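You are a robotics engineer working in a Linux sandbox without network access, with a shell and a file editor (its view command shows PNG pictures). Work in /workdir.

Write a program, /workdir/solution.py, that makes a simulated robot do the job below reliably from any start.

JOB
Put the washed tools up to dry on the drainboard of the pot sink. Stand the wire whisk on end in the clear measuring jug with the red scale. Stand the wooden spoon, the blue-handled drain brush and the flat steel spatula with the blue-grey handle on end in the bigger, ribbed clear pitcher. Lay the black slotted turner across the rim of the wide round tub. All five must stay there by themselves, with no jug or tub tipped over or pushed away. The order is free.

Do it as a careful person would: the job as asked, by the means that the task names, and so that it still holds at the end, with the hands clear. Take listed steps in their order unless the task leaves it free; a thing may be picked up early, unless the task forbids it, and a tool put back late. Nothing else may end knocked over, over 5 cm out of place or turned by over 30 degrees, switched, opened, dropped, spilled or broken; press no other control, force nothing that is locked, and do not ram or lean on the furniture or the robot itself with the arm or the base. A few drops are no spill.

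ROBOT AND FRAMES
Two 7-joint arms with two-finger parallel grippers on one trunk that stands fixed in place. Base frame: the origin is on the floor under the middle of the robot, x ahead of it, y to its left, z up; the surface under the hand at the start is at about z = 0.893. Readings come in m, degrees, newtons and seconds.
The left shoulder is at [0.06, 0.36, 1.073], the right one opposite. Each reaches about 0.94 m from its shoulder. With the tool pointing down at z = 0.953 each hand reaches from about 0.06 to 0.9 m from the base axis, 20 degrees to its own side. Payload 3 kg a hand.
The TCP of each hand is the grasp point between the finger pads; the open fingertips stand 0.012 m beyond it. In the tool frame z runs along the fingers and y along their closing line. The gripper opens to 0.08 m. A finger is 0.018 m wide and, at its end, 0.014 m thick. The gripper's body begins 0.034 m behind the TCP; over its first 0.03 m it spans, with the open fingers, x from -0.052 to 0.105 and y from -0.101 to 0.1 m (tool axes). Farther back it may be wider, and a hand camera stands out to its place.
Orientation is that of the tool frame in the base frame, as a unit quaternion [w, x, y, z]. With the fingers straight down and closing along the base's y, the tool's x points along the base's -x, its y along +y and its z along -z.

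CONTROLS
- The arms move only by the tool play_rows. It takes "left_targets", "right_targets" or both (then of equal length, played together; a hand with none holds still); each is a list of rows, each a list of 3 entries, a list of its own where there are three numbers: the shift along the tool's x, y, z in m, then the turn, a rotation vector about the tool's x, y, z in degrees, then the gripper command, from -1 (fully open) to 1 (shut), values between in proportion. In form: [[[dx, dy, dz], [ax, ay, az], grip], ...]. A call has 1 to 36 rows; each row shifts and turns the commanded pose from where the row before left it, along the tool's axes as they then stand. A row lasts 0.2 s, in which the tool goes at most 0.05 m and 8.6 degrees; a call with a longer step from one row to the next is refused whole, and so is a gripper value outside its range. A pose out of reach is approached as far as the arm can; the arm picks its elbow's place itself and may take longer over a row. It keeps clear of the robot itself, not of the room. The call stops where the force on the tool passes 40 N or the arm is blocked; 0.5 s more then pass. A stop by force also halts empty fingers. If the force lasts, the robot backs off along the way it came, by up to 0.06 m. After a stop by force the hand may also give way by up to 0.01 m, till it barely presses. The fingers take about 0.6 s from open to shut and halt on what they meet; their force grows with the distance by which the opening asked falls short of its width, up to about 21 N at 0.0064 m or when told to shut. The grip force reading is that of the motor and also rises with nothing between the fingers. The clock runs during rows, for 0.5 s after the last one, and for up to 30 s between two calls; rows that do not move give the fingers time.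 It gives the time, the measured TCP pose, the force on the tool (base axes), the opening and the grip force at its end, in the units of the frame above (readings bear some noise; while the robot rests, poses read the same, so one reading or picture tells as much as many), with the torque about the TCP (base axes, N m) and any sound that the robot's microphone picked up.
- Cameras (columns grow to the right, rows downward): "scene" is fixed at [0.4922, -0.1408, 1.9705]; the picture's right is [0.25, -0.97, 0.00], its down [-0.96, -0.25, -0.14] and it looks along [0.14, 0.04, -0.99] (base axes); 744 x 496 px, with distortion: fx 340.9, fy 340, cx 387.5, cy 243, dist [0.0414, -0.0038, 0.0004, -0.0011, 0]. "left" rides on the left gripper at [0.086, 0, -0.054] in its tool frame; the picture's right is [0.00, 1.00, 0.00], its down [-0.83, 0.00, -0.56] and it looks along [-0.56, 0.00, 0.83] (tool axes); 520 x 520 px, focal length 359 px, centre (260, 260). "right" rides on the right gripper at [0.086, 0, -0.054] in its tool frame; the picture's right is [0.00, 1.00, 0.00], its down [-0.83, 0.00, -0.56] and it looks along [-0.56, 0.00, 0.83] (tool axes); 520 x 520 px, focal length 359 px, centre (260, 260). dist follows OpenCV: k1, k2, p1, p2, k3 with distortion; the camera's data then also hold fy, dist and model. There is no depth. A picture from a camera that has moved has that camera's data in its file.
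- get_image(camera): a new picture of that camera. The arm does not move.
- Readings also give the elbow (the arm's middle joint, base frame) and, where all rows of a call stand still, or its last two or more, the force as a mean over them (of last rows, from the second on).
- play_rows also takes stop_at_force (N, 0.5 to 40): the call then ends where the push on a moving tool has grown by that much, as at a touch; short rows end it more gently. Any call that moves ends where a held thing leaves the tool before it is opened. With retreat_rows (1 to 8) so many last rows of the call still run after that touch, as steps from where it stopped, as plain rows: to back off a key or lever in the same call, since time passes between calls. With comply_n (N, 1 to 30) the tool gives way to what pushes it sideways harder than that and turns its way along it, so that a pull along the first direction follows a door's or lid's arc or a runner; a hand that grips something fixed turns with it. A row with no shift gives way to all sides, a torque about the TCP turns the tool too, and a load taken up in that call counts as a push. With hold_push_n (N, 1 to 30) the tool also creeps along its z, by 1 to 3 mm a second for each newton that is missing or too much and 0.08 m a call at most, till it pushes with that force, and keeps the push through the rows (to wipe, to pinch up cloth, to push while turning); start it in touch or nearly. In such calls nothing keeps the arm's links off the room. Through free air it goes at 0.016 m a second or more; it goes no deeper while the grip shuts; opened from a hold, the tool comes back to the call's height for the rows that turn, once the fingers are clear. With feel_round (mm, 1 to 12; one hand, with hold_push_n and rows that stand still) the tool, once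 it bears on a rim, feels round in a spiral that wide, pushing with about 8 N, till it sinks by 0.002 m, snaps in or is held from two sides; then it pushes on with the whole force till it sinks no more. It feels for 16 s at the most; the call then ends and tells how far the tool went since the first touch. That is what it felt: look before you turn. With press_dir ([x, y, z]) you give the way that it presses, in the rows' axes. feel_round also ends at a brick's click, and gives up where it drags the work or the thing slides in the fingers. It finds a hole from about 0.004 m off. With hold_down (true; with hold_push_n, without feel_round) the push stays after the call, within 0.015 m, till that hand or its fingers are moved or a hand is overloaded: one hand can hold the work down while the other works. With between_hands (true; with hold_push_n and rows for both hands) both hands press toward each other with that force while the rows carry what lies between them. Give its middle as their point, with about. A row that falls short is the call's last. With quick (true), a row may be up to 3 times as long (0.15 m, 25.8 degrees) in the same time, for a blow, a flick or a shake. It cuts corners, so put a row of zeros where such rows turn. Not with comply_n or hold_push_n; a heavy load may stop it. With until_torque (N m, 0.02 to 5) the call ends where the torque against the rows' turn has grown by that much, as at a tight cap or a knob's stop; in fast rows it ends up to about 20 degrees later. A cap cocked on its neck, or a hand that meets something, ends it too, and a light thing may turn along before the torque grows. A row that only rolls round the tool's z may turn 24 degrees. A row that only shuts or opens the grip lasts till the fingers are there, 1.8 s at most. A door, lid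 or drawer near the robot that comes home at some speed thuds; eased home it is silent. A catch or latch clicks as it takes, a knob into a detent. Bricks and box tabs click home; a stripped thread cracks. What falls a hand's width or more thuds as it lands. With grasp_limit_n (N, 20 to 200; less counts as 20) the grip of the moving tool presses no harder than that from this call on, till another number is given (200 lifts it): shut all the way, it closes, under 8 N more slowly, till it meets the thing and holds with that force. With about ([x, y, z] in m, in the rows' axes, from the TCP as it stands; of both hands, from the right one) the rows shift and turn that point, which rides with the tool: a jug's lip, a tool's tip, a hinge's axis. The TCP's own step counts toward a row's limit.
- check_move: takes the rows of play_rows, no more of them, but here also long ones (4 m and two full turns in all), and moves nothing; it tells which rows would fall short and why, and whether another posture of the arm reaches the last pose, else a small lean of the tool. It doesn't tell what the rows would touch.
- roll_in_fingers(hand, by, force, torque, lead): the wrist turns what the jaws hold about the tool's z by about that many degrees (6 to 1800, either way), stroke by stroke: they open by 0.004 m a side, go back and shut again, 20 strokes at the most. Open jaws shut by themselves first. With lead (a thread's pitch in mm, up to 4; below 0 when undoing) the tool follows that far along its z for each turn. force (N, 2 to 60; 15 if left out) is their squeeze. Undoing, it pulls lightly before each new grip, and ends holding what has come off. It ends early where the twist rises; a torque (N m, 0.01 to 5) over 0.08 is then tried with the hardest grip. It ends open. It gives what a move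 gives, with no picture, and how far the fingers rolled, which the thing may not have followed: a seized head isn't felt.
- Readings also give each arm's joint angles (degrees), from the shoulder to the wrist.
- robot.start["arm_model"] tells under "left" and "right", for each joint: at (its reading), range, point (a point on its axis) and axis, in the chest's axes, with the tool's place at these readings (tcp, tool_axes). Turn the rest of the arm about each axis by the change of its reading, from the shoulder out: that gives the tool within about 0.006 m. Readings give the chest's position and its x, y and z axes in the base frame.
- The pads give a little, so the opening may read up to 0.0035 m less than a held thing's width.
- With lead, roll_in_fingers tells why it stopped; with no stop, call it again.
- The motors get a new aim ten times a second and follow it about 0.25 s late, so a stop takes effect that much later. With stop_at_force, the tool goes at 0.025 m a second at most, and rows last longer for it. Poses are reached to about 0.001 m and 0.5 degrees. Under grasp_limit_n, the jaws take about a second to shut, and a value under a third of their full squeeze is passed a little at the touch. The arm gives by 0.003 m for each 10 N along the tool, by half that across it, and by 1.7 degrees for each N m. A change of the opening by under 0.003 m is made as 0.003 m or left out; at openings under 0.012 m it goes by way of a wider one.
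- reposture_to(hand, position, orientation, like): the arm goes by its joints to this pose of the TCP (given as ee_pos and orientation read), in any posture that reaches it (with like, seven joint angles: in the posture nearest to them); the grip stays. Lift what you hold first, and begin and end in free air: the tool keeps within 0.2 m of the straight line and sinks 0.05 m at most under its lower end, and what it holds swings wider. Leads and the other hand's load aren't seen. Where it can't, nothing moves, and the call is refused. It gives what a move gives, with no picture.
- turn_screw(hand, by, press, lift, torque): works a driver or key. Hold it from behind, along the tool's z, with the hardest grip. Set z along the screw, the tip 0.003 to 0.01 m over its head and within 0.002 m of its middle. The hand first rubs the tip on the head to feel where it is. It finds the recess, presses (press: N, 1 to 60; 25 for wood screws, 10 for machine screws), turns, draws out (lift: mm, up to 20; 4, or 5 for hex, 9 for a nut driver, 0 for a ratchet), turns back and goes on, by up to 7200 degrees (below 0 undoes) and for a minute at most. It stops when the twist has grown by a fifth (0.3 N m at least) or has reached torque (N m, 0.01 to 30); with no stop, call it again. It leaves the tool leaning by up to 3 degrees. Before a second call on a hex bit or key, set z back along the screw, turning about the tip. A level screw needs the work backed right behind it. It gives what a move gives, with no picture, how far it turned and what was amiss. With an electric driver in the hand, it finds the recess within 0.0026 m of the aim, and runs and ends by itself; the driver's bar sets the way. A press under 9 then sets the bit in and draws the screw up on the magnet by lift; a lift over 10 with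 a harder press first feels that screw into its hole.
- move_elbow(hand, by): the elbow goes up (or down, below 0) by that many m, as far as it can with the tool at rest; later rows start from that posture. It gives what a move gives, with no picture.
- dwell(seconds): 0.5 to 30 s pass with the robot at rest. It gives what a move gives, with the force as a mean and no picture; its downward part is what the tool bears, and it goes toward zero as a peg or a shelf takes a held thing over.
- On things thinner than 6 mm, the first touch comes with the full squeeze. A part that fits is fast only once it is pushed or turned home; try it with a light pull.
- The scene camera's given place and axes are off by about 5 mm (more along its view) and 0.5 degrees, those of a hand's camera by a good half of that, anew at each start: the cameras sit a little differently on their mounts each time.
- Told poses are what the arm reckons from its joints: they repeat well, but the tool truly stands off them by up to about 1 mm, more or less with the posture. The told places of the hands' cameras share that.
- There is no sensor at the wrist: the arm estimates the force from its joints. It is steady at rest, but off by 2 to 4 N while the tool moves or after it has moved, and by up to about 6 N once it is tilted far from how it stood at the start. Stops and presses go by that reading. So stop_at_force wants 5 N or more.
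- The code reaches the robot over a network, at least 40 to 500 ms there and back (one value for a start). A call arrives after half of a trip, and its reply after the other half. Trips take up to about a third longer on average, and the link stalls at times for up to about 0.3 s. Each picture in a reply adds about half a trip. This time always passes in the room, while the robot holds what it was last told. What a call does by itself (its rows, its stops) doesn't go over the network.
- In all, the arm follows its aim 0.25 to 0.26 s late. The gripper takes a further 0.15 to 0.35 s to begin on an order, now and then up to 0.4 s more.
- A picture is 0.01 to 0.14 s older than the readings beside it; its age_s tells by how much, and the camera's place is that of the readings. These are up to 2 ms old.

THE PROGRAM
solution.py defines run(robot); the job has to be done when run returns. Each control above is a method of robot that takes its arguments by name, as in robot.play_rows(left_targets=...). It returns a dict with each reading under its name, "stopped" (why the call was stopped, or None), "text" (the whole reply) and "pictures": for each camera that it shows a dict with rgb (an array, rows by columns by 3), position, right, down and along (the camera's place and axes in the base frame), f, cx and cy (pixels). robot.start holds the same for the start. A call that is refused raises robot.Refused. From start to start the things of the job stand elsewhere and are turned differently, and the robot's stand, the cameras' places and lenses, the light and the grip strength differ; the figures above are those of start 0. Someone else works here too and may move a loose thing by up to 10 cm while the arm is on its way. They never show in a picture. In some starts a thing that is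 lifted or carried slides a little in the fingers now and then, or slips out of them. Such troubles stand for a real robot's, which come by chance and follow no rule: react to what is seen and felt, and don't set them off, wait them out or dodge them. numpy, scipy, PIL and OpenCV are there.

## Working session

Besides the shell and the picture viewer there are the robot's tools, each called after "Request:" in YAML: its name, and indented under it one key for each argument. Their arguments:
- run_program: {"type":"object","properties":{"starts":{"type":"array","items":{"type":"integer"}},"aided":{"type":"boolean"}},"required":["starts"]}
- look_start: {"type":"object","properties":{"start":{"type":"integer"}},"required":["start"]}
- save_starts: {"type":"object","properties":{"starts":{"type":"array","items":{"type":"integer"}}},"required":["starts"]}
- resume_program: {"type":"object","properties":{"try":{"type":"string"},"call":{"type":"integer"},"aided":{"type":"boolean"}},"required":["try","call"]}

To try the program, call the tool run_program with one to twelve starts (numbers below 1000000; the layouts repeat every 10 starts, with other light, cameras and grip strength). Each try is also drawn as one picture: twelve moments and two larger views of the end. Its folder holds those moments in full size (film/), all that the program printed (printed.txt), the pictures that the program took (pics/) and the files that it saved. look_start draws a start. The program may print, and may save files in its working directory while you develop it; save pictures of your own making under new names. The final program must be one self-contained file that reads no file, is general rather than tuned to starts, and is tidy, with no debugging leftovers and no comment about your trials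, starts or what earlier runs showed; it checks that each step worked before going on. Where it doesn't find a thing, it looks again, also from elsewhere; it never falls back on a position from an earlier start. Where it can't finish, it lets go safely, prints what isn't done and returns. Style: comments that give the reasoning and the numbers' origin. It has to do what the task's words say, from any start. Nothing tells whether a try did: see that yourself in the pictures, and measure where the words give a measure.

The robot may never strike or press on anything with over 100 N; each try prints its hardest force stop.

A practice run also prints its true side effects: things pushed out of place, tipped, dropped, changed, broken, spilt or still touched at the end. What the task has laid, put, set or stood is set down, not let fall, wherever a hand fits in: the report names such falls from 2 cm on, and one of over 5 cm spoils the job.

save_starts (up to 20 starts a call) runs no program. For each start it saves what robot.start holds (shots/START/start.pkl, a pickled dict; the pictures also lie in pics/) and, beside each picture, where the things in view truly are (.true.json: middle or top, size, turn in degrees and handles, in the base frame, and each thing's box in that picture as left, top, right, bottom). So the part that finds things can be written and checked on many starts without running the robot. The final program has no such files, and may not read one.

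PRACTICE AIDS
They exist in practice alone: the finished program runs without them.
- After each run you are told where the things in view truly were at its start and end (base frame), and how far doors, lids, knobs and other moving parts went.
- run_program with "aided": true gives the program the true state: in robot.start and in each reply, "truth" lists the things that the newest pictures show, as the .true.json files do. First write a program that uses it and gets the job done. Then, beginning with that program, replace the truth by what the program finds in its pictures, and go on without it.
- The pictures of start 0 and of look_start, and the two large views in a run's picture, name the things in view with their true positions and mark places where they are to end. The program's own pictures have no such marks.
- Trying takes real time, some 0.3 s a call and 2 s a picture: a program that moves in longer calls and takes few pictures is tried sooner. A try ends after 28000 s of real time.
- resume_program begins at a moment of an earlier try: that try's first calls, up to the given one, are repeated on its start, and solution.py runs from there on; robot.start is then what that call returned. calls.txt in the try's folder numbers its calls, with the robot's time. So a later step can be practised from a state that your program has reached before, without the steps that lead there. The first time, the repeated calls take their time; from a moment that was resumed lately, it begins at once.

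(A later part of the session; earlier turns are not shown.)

```bash
cd /workdir; cat dev/p_see.py
```

```text
def ramp(x, low, high):
    return np.clip((x - low) / (high - low), 0, 1)


def blur(image, sigma):
    return cv2.GaussianBlur(image, (0, 0), sigma)


class View:
    def __init__(self, camera, picture, near=False):
        self.camera, self.pic, self.near = camera, picture, near
        self.mount(np.zeros(6))
        log = np.log(blur(picture["rgb"].astype(np.float32), 0.8) + 12)
        grey = log.mean(2)

        warm, green = log[..., 0] - log[..., 2], log[..., 1] - (log[..., 0] + log[..., 2]) / 2
        steel = (grey > np.percentile(grey, 35)) & (grey < max(5.5, np.percentile(grey, 60)))
        warm, green = warm - np.median(warm[steel]), green - np.median(green[steel])

        gx, gy = (cv2.Sobel(blur(log, 0.6), cv2.CV_32F, *d) / 8 for d in ((1, 0), (0, 1)))
        lx, ly = gx.mean(2), gy.mean(2)
        grain = np.percentile(np.hypot(lx, ly), 30)
        faint = np.dstack([lx * lx - ly * ly, 2 * lx * ly]) / (lx * lx + ly * ly + (2.5 * grain) ** 2)[..., None]
        power = (gx * gx + gy * gy).mean(2)
        bold = np.dstack([(gx * gx - gy * gy).mean(2), 2 * (gx * gy).mean(2)]) / (power + 0.04 ** 2)[..., None]
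        around = cv2.morphologyEx(grey, cv2.MORPH_CLOSE, np.ones((41, 41), np.uint8))
        ridges = blur(np.abs(grey - blur(grey, 1.3)), 1.0)
        plain = 1 - ramp(np.abs(warm - 0.02), 0.09, 0.18)
        self.maps = {
            "free": np.ones_like(grey), "faint": faint, "bold": bold,
            "wood": ramp(warm, 0.22, 0.38) * ramp(green, -0.06, -0.01) * (1 - 0.6 * ramp(warm, 0.85, 1.05)),
            "bristle": ramp(warm, 0.3, 0.8) * ramp(green, -0.06, -0.01),
            "navy": ramp(-warm, 0.15, 0.30),
            "slate": ramp(-warm, 0.06, 0.13) * (1 - ramp(-warm, 0.26, 0.36)),
            "black": ramp(around - grey, 0.15, 0.40) * plain,
            "wire": ramp(ridges - 2 * np.percentile(ridges, 30), 0.002, 0.016) * plain,
            "red": ramp(blur(-green, 1.5), 0.03, 0.09) * ramp(blur(warm, 1.5), 0.02, 0.10)}
        if near:
            crests = cv2.Canny((1000 * gx).astype(np.int16), (1000 * gy).astype(np.int16), 8, 20, L2gradient=True) > 0
            self.maps["crest"] = bold * (crests * (power + 0.04 ** 2) / (power + 0.015 ** 2))[..., None]
        self.free = np.ones_like(grey)
        self.blurred = {}

    def mount(self, error):
        """Put the camera where it is told to be, plus a shift and a turn (radians) in its own axes."""
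        told = np.array([self.pic[k] for k in ("right", "down", "along")], float).T
        self.place = self.pic["position"] + told @ error[:3]
        self.axes = told @ Rot.from_rotvec(error[3:]).as_matrix()
        return self

    def shrunk(self, times):
        picture = {**self.pic, **{k: self.pic[k] / times for k in ("f", "fy", "cx", "cy") if k in self.pic}}
        picture["rgb"], free = (cv2.resize(image, None, fx=1 / times, fy=1 / times, interpolation=cv2.INTER_AREA)
                                for image in (self.pic["rgb"], self.free))
        view = View(self.camera, picture, self.near)
        view.place, view.axes, view.free = self.place, self.axes, free
        return view

    def hiding(self, balls):
        """This view with whatever lies behind the balls (rows of x, y, z, radius) blanked out."""
        view = copy.copy(self)
        view.free, view.blurred = self.free.copy(), {}
        depths = (balls[:, :3] - self.place) @ self.axes[:, 2]
        for (u, v), depth, radius in zip(self.project(balls[:, :3]), depths, balls[:, 3]):
            if depth > 1.5 * radius and max(abs(u), abs(v)) < 2000:
                cv2.circle(view.free, (int(u), int(v)), int(self.pic["f"] * radius / depth) + 2, 0, -1)
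        return view

    def project(self, pts):
        local = ((pts - self.place).reshape(-1, 3) @ self.axes).astype(np.float32)
        depth = np.maximum(local[:, 2], 0.01)
        x, y, pic = local[:, 0] / depth, local[:, 1] / depth, self.pic
        if pic.get("dist") is not None:
            k1, k2, p1, p2, k3 = map(float, pic["dist"])
            r2 = np.minimum(x * x + y * y, 3)
            gain = 1 + r2 * (k1 + r2 * (k2 + r2 * k3))
            x, y = x * gain + 2 * p1 * x * y + p2 * (r2 + 2 * x * x), y * gain + p1 * (r2 + 2 * y * y) + 2 * p2 * x * y
        uv = np.stack([x * pic["f"] + (pic["cx"] - 0.5), y * pic.get("fy", pic["f"]) + (pic["cy"] - 0.5)], -1)
        return uv.reshape(*pts.shape[:-1], 2)

    def sample(self, name, uv, sigma):
        """The map, blurred by sigma pixels, at uv (fits, ..., 2); one row for each fit."""
        if (name, sigma) not in self.blurred:
            self.blurred[name, sigma] = blur((self.maps[name].T * self.free.T).T.astype(np.float32), sigma)
        uv = np.clip(uv, -9, 9999).astype(np.float32).reshape(len(uv), -1, 2)
        return cv2.remap(self.blurred[name, sigma], uv, None, cv2.INTER_LINEAR, borderValue=0)

    def share(self, name, pts, sigma):
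        return self.sample(name, self.project(pts), sigma).mean(1)

    def along(self, name, lines, sigma):
        """How well the picture's edges follow each piece of the polylines (fits, lines, points, 3): -1 to 1."""
        uv = self.project(lines)
        d = np.diff(uv, axis=2).reshape(len(uv), -1, 2)
        field = self.sample(name, (uv[:, :, 1:] + uv[:, :, :-1]) / 2, sigma)
        dx, dy = d[..., 0], d[..., 1]
        return (field[..., 0] * (dy * dy - dx * dx) - field[..., 1] * 2 * dx * dy) / (dx * dx + dy * dy + 0.3)


def far(views):
    return [view for view in views if not view.near]


RNG = np.random.default_rng(0)


def refine(score, x, spread, rounds=6, n=240):
    """Cross-entropy search for the top of score near x."""
    x, shape = np.array(x, float), np.diag(np.square(spread, dtype=float))
    best, top = x, -np.inf
    for _ in range(rounds):
        trials = RNG.multivariate_normal(x, shape, n, method="cholesky")
        trials[0], trials[1] = best, x
        values = score(trials)
        order = np.argsort(-values)[:n // 10]
        best, top = trials[order[0]], values[order[0]]
        x = trials[order].mean(0)
        shape = 0.8 * np.atleast_2d(np.cov(trials[order].T)) + 0.2 * shape
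    return best, float(top)


def peaks(score, trials, scale, count):
    """The best trials that differ from each other by more than scale."""
    values = np.concatenate([score(trials[k:k + 3000]) for k in range(0, len(trials), 3000)])
    found = []
    for _ in range(count):
        k = np.argmax(values)
        if values[k] == -np.inf:
            break
        found.append(trials[k])
        values[(np.abs(trials - trials[k]) < scale).all(1)] = -np.inf
    return found


def find_corner(views):
    t = np.linspace(0, 1, 16)[:, None]
    pieces = [((0, -0.05, RAIL_HEIGHT), -0.5 * Y, side * RAIL_RADIUS) for side in (-1, 1)]
    pieces += [((0.05, 0, RAIL_HEIGHT), 0.55 * X, side * RAIL_RADIUS) for side in (-1, 1)]
    pieces += [((DEPTH, -0.05, 1.065), -0.5 * Y, 0), ((0.05, -WIDTH, BOARD), 0.53 * X, 0)]

    def score(xy):
        total = 0
        for view in views:
            starts = [at_height(xy, 0) + start for start, _, _ in pieces]
            lines = [(a + out * unit(np.cross(d, a - view.place)))[:, None] + t * d for a, (_, d, out) in zip(starts, pieces)]
            total += view.along("bold", np.stack(lines, 1), 1.2).mean(1) / len(views)
        return total

    start = peaks(score, grid(np.arange(0.05, 0.5, 0.006), np.arange(0, 0.6, 0.006)), 0.03, 1)[0]
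    return refine(score, start, (0.005, 0.005), 3)


def per_view(total, seen, views):
    """A score's mean over the views, in which a hidden or cut-off part counts little against the fit."""
    return total / (0.75 * seen + 0.25 * len(views))


def ring(radius, z, degrees):
    return np.asarray(radius)[..., None] * bearing(degrees) + np.asarray(z)[..., None] * Z


HANDLES = {"pitcher": [(68, 153), (95, 152), (112, 135), (119, 100), (115, 70), (100, 42), (75, 28), (60, 28)],
           "jug": [(58, 113), (72, 115), (85, 114), (96, 100), (99, 80), (100, 60), (100, 45), (100, 28)]}


def vessel_score(views, vessel, fits, sigma):
    """fits: rows of x, y and, if it is to count, the handle's azimuth."""
    origin = np.column_stack([fits[:, :2], np.full(len(fits), BOARD)])[:, None, None]
    turn = np.linspace(0, 360, 33)
    circles = origin + np.stack([ring(vessel.rim + 0.001, vessel.height, turn), ring(vessel.base - 0.001, vessel.floor, turn)])
    flare = (vessel.rim - vessel.base) / vessel.height
    total = seen = 0
    for view in views:
        seen += view.share("free", circles[:, :, ::3], 1.0)
        to_camera = view.place - origin[:, 0, 0]
        reach = np.hypot(to_camera[:, 0], to_camera[:, 1])
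        half = np.degrees(np.arccos(np.clip((vessel.base + flare * to_camera[:, 2]) / reach, 0, 1)))
        sides = np.degrees(np.arctan2(to_camera[:, 1], to_camera[:, 0]))[:, None] + half[:, None] * (-1, 1)
        z = np.linspace(0.01, vessel.height - 0.01, 7)
        walls = origin + ring(vessel.base + flare * z, z, sides[..., None] + 0 * z)
        total += 0.75 * view.along("faint", circles, sigma).mean(1) + 0.25 * view.along("faint", walls, sigma).mean(1)
        if fits.shape[1] < 3 or not vessel.handle:
            continue
        yaw = fits[:, 2, None, None]
        r, z = np.array(HANDLES[vessel.name]).T / 1000
        total += 0.25 * view.along("faint", origin + ring(r, z, yaw + 0 * z), 2.0).mean(1)
        if vessel.name == "pitcher":
            z = np.linspace(0.025, 0.13, 4)
            ribs = origin + ring(vessel.base + flare * z + 0.001, z, yaw + np.arange(0, 360, 22.5)[:, None] + 0 * z)
            total += 0.6 * view.along("faint", ribs, sigma).mean(1)
        z = np.linspace(0.035, 0.118, 5)
        scale = origin + ring(0.040 + 0.11 * z, z, yaw + np.array([-110, -97, -84])[:, None] + 0 * z)
        red = view.share("red", scale, 1.5)
        total += 0.4 * red if vessel.name == "jug" else -0.2 * red
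    return per_view(total, seen, views)


def find_vessel(views, vessel, spots, known=None):
    starts = [] if known is None else [known]
    for xy in peaks(lambda f: vessel_score(views, vessel, f, 2.0), spots, 0.02, 6):
        xy, _ = refine(lambda f: vessel_score(views, vessel, f, 1.2), xy, (0.004, 0.004), 2, 80)
        turns = np.column_stack([np.tile(xy, (120, 1)), np.arange(0, 360, 3)])
        starts.append(turns[np.argmax(vessel_score(views, vessel, turns, 1.2))])
    fits = [refine(lambda f: vessel_score(views, vessel, f, 1.0), start, (0.003, 0.003, 3), 3, 100) for start in starts]
    return max(fits, key=lambda f: f[1])


COLOURS = {"whisk": [("wire", -130, 140)], "spoon": [("wood", -150, 150)], "brush": [("navy", -160, 75), ("bristle", 110, 160)],
           "spatula": [("slate", -177, -37)], "turner": [("black", -164, 163)]}
INNER_EDGES = {"whisk": (-125, 130, (-0.55, 0, 0.55)), "turner": (102, 145, (-0.5, -0.17, 0.17, 0.5))}


def tool_score(views, tool, c, A, sigma):
    """c (fits, 3), A (fits, 3, 3): the tool's middles and axes."""
    lengths = np.tile(np.linalg.norm(np.diff(tool.outline, axis=0), axis=1).clip(0.004), 2)
    coloured = sum(b - a for _, a, b in COLOURS[tool.name])
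    total = seen = 0
    for view in views:
        seen += view.share("free", c[:, None] + tool.s[::3, None] * A[:, None, :, 0], 1.0)
        across = unit(np.cross(A[:, :, 0], c - view.place))
        flat, thick = ((across * A[:, :, k]).sum(1, keepdims=True) for k in (1, 2))
        pixel = np.linalg.norm(c - view.place, axis=1, keepdims=True) / view.pic["f"]

        def points(s, w, t, shares, beyond=0.0):
            half = np.hypot(w * flat, t * thick) + beyond
            spine = c[:, None] + s[:, None] * A[:, None, :, 0]
            return np.stack([spine + (k * half)[..., None] * across[:, None] for k in shares], 1)

        total += 0.5 * view.along("bold", points(*tool.outline.T, (-1, 1)), sigma) @ lengths / lengths.sum()
        girth = np.full(5, 0.012)
        onward = [points(end * (tool.half + np.linspace(0.008, 0.08, 5)), girth, girth, (-1, 0, 1)) for end in (-1, 1)]
        total -= 0.7 * view.along("bold", np.concatenate(onward, 1), sigma).clip(0).mean(1)
        if tool.name in INNER_EDGES:
            a, b, shares = INNER_EDGES[tool.name]
            s = np.linspace(a, b, (b - a) // 20 + 2) / 1000
            total += 0.15 * view.along("bold", points(s, *tool.section(s), shares), sigma).mean(1)
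        for name, a, b in COLOURS[tool.name]:
            s = np.linspace(a + 4, b - 4, 14) / 1000
            ends = np.array([a - 16, a - 8, b + 8, b + 16]) / 1000
            inside = view.share(name, points(s, *tool.section(s), (-0.8, 0, 0.8) if name == "wire" else (-0.5, 0.5)), sigma)
            beside = view.share(name, points(s, *tool.section(s), (-1, 1), 0.002 + 3 * pixel), sigma)
            beyond = view.share(name, points(ends, 0 * ends, 0 * ends, (0,)), sigma)
            total += 0.5 * (inside - 0.8 * beside - 0.2 * beyond) * (b - a) / coloured
    return per_view(total, seen, views)


def polish(score, start, spread, rounds=3, n=140):
    x, _ = refine(lambda f: score(f, 2.0), start, spread, rounds, n)
    return refine(lambda f: score(f, 1.0), x, np.multiply(spread, 0.4), rounds + 1, n)


def best_pose(views, tool, poses, doubt, trials, spread):
    """The best fit and its score in a family of poses; poses and doubt take rows of the family's numbers."""
    def score(fits, sigma):
        c, A = poses(fits)
        return tool_score(views, tool, c, A, sigma) - doubt(fits, c[:, None] + 0.9 * tool.s[::3, None] * A[:, None, :, 0])

    starts = peaks(lambda f: score(f, 2.5), trials, np.multiply(spread, 4), 3)
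    x, top = max((polish(score, start, spread) for start in starts), key=lambda f: f[1])
    (c,), (A,) = poses(x[None])
    return Record(pose=(c, A), score=top)


def find_lying(views, world, tool, spots, rises=((0, 0),)):
    """Fits: x, y, yaw and how far the handle's end and the head's end are off the board."""
    def poses(fits):
        return tool.lying(fits[:, :2], fits[:, 2], np.abs(fits[:, 3:]))

    def doubt(fits, spine):
        walls = [VESSELS[n].gap(place, spine).min(1) < 0.004 for n, place in world.vessels.items() if not np.any(rises)]
        return 0.3 * ((world.furniture_gap(spine) - tool.section(0.9 * tool.s[::3])[0]).min(1) < -0.012) + 0.1 * np.any(walls, 0)

    name, a, b = COLOURS[tool.name][0]
    middle = {"whisk": -0.075, "turner": -0.105}.get(tool.name, (a + b) / 2000)
    trials = []
    for rise in rises:
        if tool.name in world.tools:
            c, A = world.tools[tool.name]
            trials.append([(*c[:2], azimuth(A[:, 0]), *rise)])
        (c,), (A,) = poses(np.array([[0, 0, 0, *rise]], float))
        reach, _, height = c + middle * A[:, 0]
        marks = at_height(spots, height)
        strength = sum(v.share(name, marks[:, None], 1.5) for v in views) - 3 * (world.furniture_gap(marks) < 0.005)
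        strong = spots[np.argsort(-strength)[:(300 if name in ("wire", "black") else 100) // int(np.sqrt(len(rises)))]]
        trials += [np.column_stack([strong - reach * bearing(yaw)[:2], np.tile([yaw, *rise], (len(strong), 1))])
                   for yaw in np.arange(0, 360, 7.5)]
    play = 0.012 if len(rises) > 1 else 1e-5
    return best_pose(views, tool, poses, doubt, np.concatenate(trials), (0.008, 0.008, 4, play, play))


def find_standing(views, tool, vessel, place):
    """Fits: where the tool's line meets the vessel's floor and its mouth, the turn about that line, and the foot's rise."""
    def poses(fits):
        foot = at_height(place[:2] + fits[:, :2], BOARD + vessel.floor + np.abs(fits[:, 5]))
        down = unit(foot - at_height(place[:2] + fits[:, 2:4], BOARD + vessel.height))
        flat = unit(np.cross(down, bearing(fits[:, 4])))
        return foot - tool.half * down, np.stack([down, np.cross(flat, down), flat], -1)

    def doubt(fits, spine):
        outside = (np.hypot(*fits[:, :2].T) - vessel.base).clip(0) + (np.hypot(*fits[:, 2:4].T) - vessel.rim + 0.003).clip(0)
        return 20 * outside + 2 * np.abs(fits[:, 5])

    turns = (0,) if tool.name in ("whisk", "brush") else (0, 60, 120)
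    trials = np.array([(*foot, *mouth, turn, 0) for foot in disc(vessel.base - 0.004, 0.014)
                       for mouth in disc(vessel.rim - 0.002, 0.008) for turn in turns])
    return best_pose(views, tool, poses, doubt, trials, (0.008, 0.008, 0.004, 0.004, 25, 0.004))


def close_up_score(view, tool, c, A, sigma):
    """The length of the tool's outline that lies on edges of the holding hand's picture, as a share of 800 pixels."""
    s, w, t = tool.traced(0.003).T
    across = unit(np.cross(A[:, :, 0], c - view.place))
    spine = c[:, None] + s[:, None] * A[:, None, :, 0] + tool.bulge * t[:, None] * np.cross(A[:, :, 0], across)[:, None]
    lines = np.stack([spine + side * w[:, None] * across[:, None] for side in (-1, 1)], 1)
    lengths = np.linalg.norm(np.diff(view.project(lines).clip(0, len(view.free)), axis=2), axis=-1).reshape(len(c), -1)
    return ((2.5 * sigma * view.along("crest", lines, sigma) - 0.2) * lengths).sum(1) / 800


def find_held(views, tool, hand, held):
    """The tool's pose in the hand. Fits: how far it has swivelled between the pads, slid along itself and moved along
    the fingers, and the sideways shift and turn by which the camera, this close, sees it off the middle."""
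    def poses(fits):
        turn = Rot.from_rotvec(np.radians(fits[:, :1] * Y + fits[:, 4:] * Z)).as_matrix()
        grip = held[0] - (held[0] @ held[1][:, 0]) * held[1][:, 0]
        arm = held[0] - grip + fits[:, 1:2] * held[1][:, 0]
        return grip + fits[:, 2:3] * Z + fits[:, 3:4] * Y + np.einsum("nij,nj->ni", turn, arm), turn @ held[1]

    def score(fits, sigma):
        c, A = poses(fits)
        c, A = hand[0] + c @ hand[1].T, hand[1] @ A
        return (sum(close_up_score(view, tool, c, A, 1.2 * sigma ** 2) for view in views if view.near)
                + tool_score(far(views), tool, c, A, sigma) - np.abs(fits) @ (0.002, 3, 10, 0, 0.01))

    spread = np.array([1.2, 0.005, 0.002, 0.0015, 0.5])
    _, unchanged = polish(lambda f, sigma: score(f * (0, 0, 0, 1, 1), sigma), np.zeros(5), spread)
    trials = grid(np.arange(-60, 61, 1.5), np.arange(-0.06, 0.061, 0.006), [0], (-0.002, 0, 0.002), [0])
    starts = [np.zeros(5)] + peaks(lambda f: score(f, 2.5), trials, 4 * spread, 3)
    x, top = max((polish(score, start, spread, 5, 240) for start in starts), key=lambda f: f[1])
    DEBUG_HELD[:] = unchanged, top, x
    if top < max(unchanged + 0.1, 0.4):
        return held
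    (c,), (A,) = poses(x[None] * (1, 1, 1, 0, 0))
    return c, A


DEBUG_HELD = []
MOUNT_PLAY = {"scene": (0.005, 0.005, 0.010, 0.009, 0.009, 0.009), "left": (0.003, 0.003, 0.004, 0.005, 0.005, 0.005)}
MOUNT_PLAY["right"] = MOUNT_PLAY["left"]


def mount_errors(views, world, errors):
    """Least squares for how each camera sits off its told place, from where the things appear in each view."""
    shifts = grid(*[np.arange(-0.02, 0.0201, 0.001)] * 2)
    cameras, names = list(MOUNT_PLAY), [*world.vessels, *world.tools]
    play = np.concatenate([*MOUNT_PLAY.values(), np.full(2 * len(names), 0.02)])
    blocks = []
    for view, (k, name) in itertools.product(views, enumerate(names)):
        view.mount(errors[view.camera])
        if name in VESSELS:
            x, y, _ = world.vessels[name]
            middle = np.array([x, y, BOARD + VESSELS[name].height / 2])
            values = vessel_score([view], VESSELS[name], world.vessels[name] + np.pad(shifts, ((0, 0), (0, 1))), 1.0)
        else:
            middle, A = world.tools[name]
            values = tool_score([view], TOOLS[name], middle + np.pad(shifts, ((0, 0), (0, 1))), np.tile(A, (len(shifts), 1, 1)), 1.0)
        if values.max() < 0.35:
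            continue
        weights = np.exp((values - values.max()) / 0.03)
        seen = np.average(shifts, 0, weights)
        white = np.linalg.cholesky(np.linalg.inv(np.cov(shifts.T, aweights=weights, bias=True) + 0.001 ** 2 * np.eye(2))).T
        ray = middle - view.place
        onto_board = np.column_stack([np.eye(2), -ray[:2] / ray[2]])
        by_camera = -onto_board @ np.hstack([view.axes, np.cross(view.axes.T, ray).T])
        row = np.zeros((2, len(play) + 1))
        at = 6 * cameras.index(view.camera)
        row[:, at:at + 6], row[:, 18 + 2 * k:20 + 2 * k] = by_camera, np.eye(2)
        row[:, -1] = seen + by_camera @ errors[view.camera]
        blocks.append(white @ row)
    blocks, trust = np.reshape(blocks, (-1, 2, len(play) + 1)), 1
    for _ in range(5):
        rows = np.vstack([*(blocks * trust), np.pad(np.diag(1 / play), ((0, 0), (0, 1)))])
        x = np.linalg.lstsq(rows[:, :-1], rows[:, -1], rcond=None)[0]
        trust = 1 / np.sqrt(1 + np.square(blocks @ np.append(x, -1)).sum(1) / 4)[:, None, None]
    return dict(zip(cameras, x[:18].reshape(3, 6)))
```

```bash
cd /workdir; cat dev/p_plan.py
```

```text
NO_WAY = 100
SWING_STEPS = 26
HOVER, LIFT = 0.05, 0.10


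def shifted(pose, by):
    return pose[0] + by, pose[1]


def stack(paths):
    return np.array([[p for p, _ in path] for path in paths]), np.array([[R for _, R in path] for path in paths])


def chain(start, *legs):
    path = []
    for pose, n in legs:
        path += between(path[-1] if path else start, pose, n)
    return path


def swings(a, b, arches=(0.05,)):
    """Paths from pose a to b: a turn about the vertical, either way round, with the tilt that is left, over an arch."""
    yaw = wrap(azimuth(b[1][:, 1]) - azimuth(a[1][:, 1]))
    t = np.arange(1, SWING_STEPS + 1)[:, None] / SWING_STEPS
    (p,), (R,) = stack([between(a, (b[0], rot(Z, -yaw) @ b[1]), SWING_STEPS)])
    return [list(zip(p + arch * np.sin(np.pi * t) * Z, Rot.from_rotvec(np.radians(turn) * t * Z).as_matrix() @ R))
            for turn in ([yaw] if abs(yaw) < 45 else [yaw, yaw - 360 * np.sign(yaw)]) for arch in arches]


def in_hand(hand, pose):
    return hand[1].T @ (pose[0] - hand[0]), hand[1].T @ pose[1]


def out_of_hand(hand, held):
    return hand[0] + hand[1] @ held[0], hand[1] @ held[1]


def hand_gap(world, poses, opening):
    balls = np.vstack([HAND, finger_balls(opening)])
    pts = in_world(poses, balls[:, :3])
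    over_board = pts[..., :len(HAND), 2] - HAND[:, 3] - BOARD
    return np.minimum((world.gap(pts) - balls[:, 3]).min(-1), over_board.min(-1))


def crowding(gap, wanted, least):
    """A cost that sets in below the wanted gap, is 1 where nothing is left, and forbids gaps under the least."""
    return np.square((1 - gap / wanted).clip(0)) + NO_WAY * (gap < least)


def rated(world, arm, q, options, opening, tool=None, held=None):
    """The options (.way through the air, then .close, all of one length) with the cost of following them, cheapest first."""
    p, R = stack([o.way + o.close for o in options])
    joints, room, links = arm.follow(q, p, R)
    strides = np.degrees(np.abs(np.diff(joints, axis=1)).max(2))
    cost = 3 * crowding(room, 20, 3) + strides.sum(1) / 300 + (strides.max(1) - 20).clip(0) / 5
    live = cost < max(NO_WAY, cost.min() + NO_WAY)
    air = p[live, :len(options[0].way)], R[live, :len(options[0].way)]
    link_gap = np.minimum(world.gap(links[live]), links[live, ..., 2] - BOARD) - Arm.LINK_RADII
    cost[live] += crowding(hand_gap(world, air, opening), 0.035, 0.002).sum(1) + 3 * crowding(link_gap.min((1, 2)), 0.05, 0.008)
    if tool:
        pts = in_world(air, held[0] + tool.skin[::3] @ held[1].T)
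        cost[live] += crowding(np.minimum(world.gap(pts), pts[..., 2] - BOARD).min(-1), 0.035, 0.002).sum(1)
        cost[live] += 2 * (world.corner[1] - WIDTH + 0.03 - pts[..., 1].mean(-1)).clip(0).sum(1)
    for option, extra, end in zip(options, cost, joints[:, -1]):
        option.cost, option.joints = option.cost + extra, end
    return sorted(options, key=lambda o: o.cost)


def grasps(world, tool, to_stand):
    """The best grasp from above for each place on the handle and each side for the camera."""
    c, A = world.tools[tool.name]
    rest, found = world.without(tool.name), []
    for (rank, s), side in itertools.product(enumerate(tool.grip), (-1,) if to_stand else (-1, 1)):
        if to_stand and tool.half - s < VESSELS[HOME_OF[tool.name]].height + 0.06:
            continue
        x, width, spot = side * A[:, 0], 2 * tool.section(s)[0], c + s * A[:, 0]
        y = unit(np.cross(x, Z))
        options = []
        for opening in width + np.array([0.030, 0.020, 0.013]):
            tilts = grid((0, 3, -3, 6, -6, 10, -10), (0, 8, -8, 16, -16, 28, -28))
            R = np.column_stack([x, y, np.cross(x, y)]) @ Rot.from_euler("YX", tilts[:, ::-1], degrees=True).as_matrix()
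            tips = np.array([(a, b * (opening / 2 + 0.010), 0.012) for a in (-0.009, 0.009) for b in (-1, 1)])
            short = ((BOARD + 0.0012 - in_world((spot + 0 * R[:, 0], R), tips)[..., 2].min(1)) / -R[:, 2, 2]).clip(0)
            p = spot - short[:, None] * R[:, :, 2]
            gap = np.min([hand_gap(rest, (p + rise * Z, R), opening) for rise in (0, 0.02, HOVER, LIFT)], 0)
            cost = (0.4 * rank + np.abs(tilts) @ (0.04, 0.05) + 30 * (width + 0.030 - opening)
                    + 4 * crowding(gap, 0.009, 0.0015) + crowding(0.012 - short, 0.003, 0.001))
            k = np.argmin(cost)
            options.append(Record(pose=(p[k], R[k]), opening=opening, width=width, cost=cost[k], held=in_hand((p[k], R[k]), (c, A)), snags=[]))
        found.append(min(options, key=lambda o: o.cost))
    return sorted((g for g in found if g.cost < NO_WAY), key=lambda g: g.cost)


def reaches(stance, grasp):
    hover, lift = shifted(grasp.pose, HOVER * Z), shifted(grasp.pose, LIFT * Z)
    options = [Record(way=way, close=chain(lift, (hover, 1), (grasp.pose, 2), (lift, 3)), cost=grasp.cost)
               for way in swings(stance.pose, lift, (0, 0.08))]
    return rated(stance.world, stance.arm, stance.joints, options, grasp.opening)


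def leaning(tool, held, upright, toward, angles):
    """Hand poses that tilt the tool about its foot, which stays as high as it is."""
    skin = held[0] + tool.skin @ held[1].T
    pivot = held[0] + (tool.half - 0.02) * held[1][:, 0]
    R = Rot.from_rotvec(np.radians(angles)[:, None] * bearing(toward + 90)).as_matrix() @ upright[1]
    p = upright[0] + upright[1] @ pivot - R @ pivot
    p[:, 2] += in_world(upright, skin)[:, 2].min() - in_world((p, R), skin)[..., 2].min(1)
    return p, R


def stands(world, tool, load):
    """Ways to lower the tool head first into its vessel and lean it on the rim."""
    held, opening = load.held, load.opening
    vessel = VESSELS[HOME_OF[tool.name]]
    place, outside, put = world.vessels[vessel.name], world.without(vessel.name), world.put
    to_come = any(HOME_OF[n] == vessel.name and n not in put and n != tool.name for n in TOOLS)
    facing = azimuth(place[:2] - SHOULDERS["right"][:2])
    skin = held[0] + tool.skin @ held[1].T
    head = skin.reshape(-1, 8, 3)[15 + np.argmax(tool.skin[120::8, 1])]
    feet = at_height(place[:2] + disc(vessel.base - 0.01, 0.004), BOARD + vessel.floor + 0.001)
    shunned = sum(4 * crowding(np.linalg.norm((feet - spot)[:, :2], axis=1), 0.025, 0) for spot in load.snags)
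    found = []
    for heading in facing + np.arange(-90, 91, 15):
        R = np.column_stack([Z, bearing(heading - 90), bearing(heading)]) @ carry_over(held[1][:, 0], -X)
        tip = R @ (held[0] + tool.half * held[1][:, 0])
        outline = at_height((feet[:, None] + head @ R.T - tip)[..., :2], BOARD + 0.02)
        gap = np.minimum(outside.gap(outline + np.arange(0, 0.22, 0.02)[:, None, None, None] * Z).min((0, 2)),
                         vessel.room(place, outline).min(1))
        tight, cramped = 10 * crowding(gap, 0.009, -0.004), 5 * crowding(hand_gap(world, (feet - tip, R), opening), 0.015, 0.003)
        entering = tight + 100 * (0.025 - gap.clip(0, 0.025)) + shunned
        resting = tight + 100 * (0.03 - (feet[:, :2] - place[:2]) @ bearing(facing)[:2])
        entry = np.argmin(entering + cramped)
        k = np.argmin(resting + cramped) if to_come else entry
        cost = entering[entry] + to_come * resting[k] + abs(wrap(heading - facing)) / (40 if to_come else 120)
        if cost > NO_WAY / 2:
            continue
        bottom, leans = (feet[entry] - tip, R), []
        for toward in heading + np.arange(-180, 180, 15):
            start = feet[k] - tip - (not to_come) * max(gap[k] - 0.005, 0) * bearing(toward), R
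            p, tilted = leaning(tool, held, start, toward, np.arange(0, 36.0))
            pts = in_world((p, tilted), skin)
            at_rim = np.abs(pts[..., 2] - BOARD - vessel.height + 0.02) < 0.025
            n = max(np.argmax(np.append(np.where(at_rim, vessel.room(place, pts), 1).min(1) < 0.001, True)) - 1, 0)
            lean = p[n], tilted[n]
            clear = shifted(lean, 0.01 * Z - 0.07 * lean[1][:, 2])
            tail = chain(bottom, (lean, 3), (clear, 3))
            (poses,), (turns,) = stack([[bottom] + tail])
            extra = (5 * crowding(hand_gap(world, (poses, turns), opening).min(), 0.02, 0.003)
                     + 4 * crowding(outside.gap(in_world((poses[:4], turns[:4]), skin)).min() - min(gap[k], 0), 0.006, -0.002)
                     + (1.5 * (1 - np.cos(np.radians(toward - facing))) if to_come else 0.4 * (1 - np.cos(np.radians(toward - heading)))))
            if vessel.name == "pitcher" and "jug" in world.vessels and "whisk" not in put:
                extra += 3 * max(0, 1 - abs(wrap(toward - azimuth(world.vessels["jug"] - place))) / 70)
            leans.append(Record(lean=lean, clear=clear, tail=tail, cost=cost + extra))
        tips = np.array([0, -15, 15])
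        for tip_by, *tipped in zip(tips, *leaning(tool, held, bottom, heading, tips)):
            above = shifted(tipped, (vessel.height + 0.025) * Z)
            before = shifted(above, -0.13 * bearing(heading))
            lead = chain(before, (above, 5), (bottom, 5))
            (poses,), (turns,) = stack([lead])
            extra = (5 * crowding(hand_gap(world, (poses, turns), opening).min(), 0.02, 0.003) + abs(tip_by) / 30
                     + 4 * crowding(world.gap(in_world((poses, turns), skin)).min() - min(gap[entry], 0), 0.006, -0.002))
            found += [Record(before=before, above=above, bottom=bottom, lean=o.lean, clear=o.clear, close=lead + o.tail, cost=o.cost + extra)
                      for o in sorted(leans, key=lambda o: o.cost)[:3]]
    return found


def lays(world, tool, load, on_tub):
    """Ways to lay the tool across the tub's rim, or else on a free part of the board."""
    held, opening = load.held, load.opening
    if on_tub:
        tub = VESSELS["tub"]
        yaw, along, across = grid(np.arange(0, 360, 10), (0, 0.012, -0.012, 0.024, -0.024), (0, 0.02, -0.02)).T
        xy = world.vessels["tub"][:2] + (along[:, None] * bearing(yaw) + across[:, None] * bearing(yaw + 90))[:, :2]
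        c, A = tool.lying(xy, yaw, np.full((len(yaw), 2), tub.height))
        cost = 3000 * along ** 2 + 30 * np.abs(across)
    else:
        spots = world.spots(0.03, 0.12)
        k, yaw = grid(np.arange(len(spots)), np.arange(0, 360, 30)).T
        c, A = tool.lying(spots[k], yaw, np.zeros((len(yaw), 2)))
        cost = 1 - np.cos(np.radians(yaw)) + 3 * np.linalg.norm(spots[k] - world.corner - (0.26, -0.28), axis=1)
        cost += 4 * crowding(world.gap(c - (tool.half + 0.02) * A[:, :, 0] + 0.07 * Z), 0.06, 0)
    R = A @ held[1].T
    p = c - R @ held[0]
    pts = in_world((c, A), tool.skin[::3])
    rest = world.without("tub") if on_tub else world
    cost += 6 * crowding(np.min([rest.gap(pts + rise * Z).min(1) for rise in (0, 0.03, 0.06)], 0), 0.03, 0.004)
    cost += 4 * crowding(np.minimum(hand_gap(rest, (p, R), opening), hand_gap(world, (p + 0.04 * Z, R), opening)), 0.025, 0.003)
    if on_tub:
        # The hand still has to get at the tools that lie near the tub.
        for name in set(world.tools) - world.put:
            for grasp in grasps(world, TOOLS[name], True)[:1]:
                balls = in_world(grasp.pose, HAND[:, :3])
                reach = np.linalg.norm(pts[:, :, None, :2] - balls[:, :2], axis=-1) - HAND[:, 3]
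                cost += 4 * crowding(reach.min((1, 2)).clip(0), 0.02, -1)
    found = []
    for turn in np.unique(yaw):
        k = np.argmin(np.where(yaw == turn, cost, np.inf))
        bottom = p[k], R[k]
        above = shifted(bottom, 0.06 * Z)
        found.append(Record(before=above, above=above, bottom=bottom, lean=bottom, clear=above, close=chain(above, (bottom, 2)), cost=cost[k]))
    return found


def placings(world, tool, load, aside):
    rest = world.without(tool.name)
    found = lays(rest, tool, load, not aside) if aside or tool.name == "turner" else stands(rest, tool, load)
    return sorted((o for o in found if o.cost < NO_WAY / 2), key=lambda o: o.cost)


def first_passable(stance, options, limit, lead=(), asks=6):
    """The first of the options under the limit that the robot's own check passes, after the lead."""
    return next((o for o in options[:asks] if o.cost < limit and stance.can_follow([*lead, *o.way, *o.close])), None)


def best_carry(stance, tool, load, ends, limit=NO_WAY / 2, reach=None):
    """The cheapest of the placings, with a way to it, that costs less than the limit, or None."""
    joints, here, lead = (reach.joints, reach.close[-1], reach.way) if reach else (stance.joints, stance.pose, ())
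    best = None
    for k in range(0, len(ends), 20):
        if ends[k].cost + 0.5 > limit:
            break
        options = [Record(**vars(o), way=way) for o in ends[k:k + 20] for way in swings(here, o.before, (0.02, 0.11))]
        options = rated(stance.world.without(tool.name), stance.arm, joints, options, load.opening, tool, load.held)
        option = first_passable(stance, options, limit, lead)
        if option:
            best, limit = option, option.cost
    return best


def best_plan(world, stances, tool, aside=False):
    """The cheapest arm and grasp with which the tool can also be put away (or aside), or None."""
    best, limit = None, NO_WAY / 2
    for grasp in grasps(world, tool, not aside and tool.name != "turner")[:4]:
        if grasp.cost + 6 > limit:
            break
        ends = placings(world, tool, grasp, aside)
        for stance in stances:
            reach = first_passable(stance, reaches(stance, grasp), limit)
            carry = reach and best_carry(stance, tool, grasp, ends, limit - reach.cost, reach)
            if carry:
                limit = reach.cost + carry.cost
                best = Record(hand=stance.arm.side, grasp=grasp, way=reach.way, carry=carry, aside=aside, cost=limit)
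    return best
```

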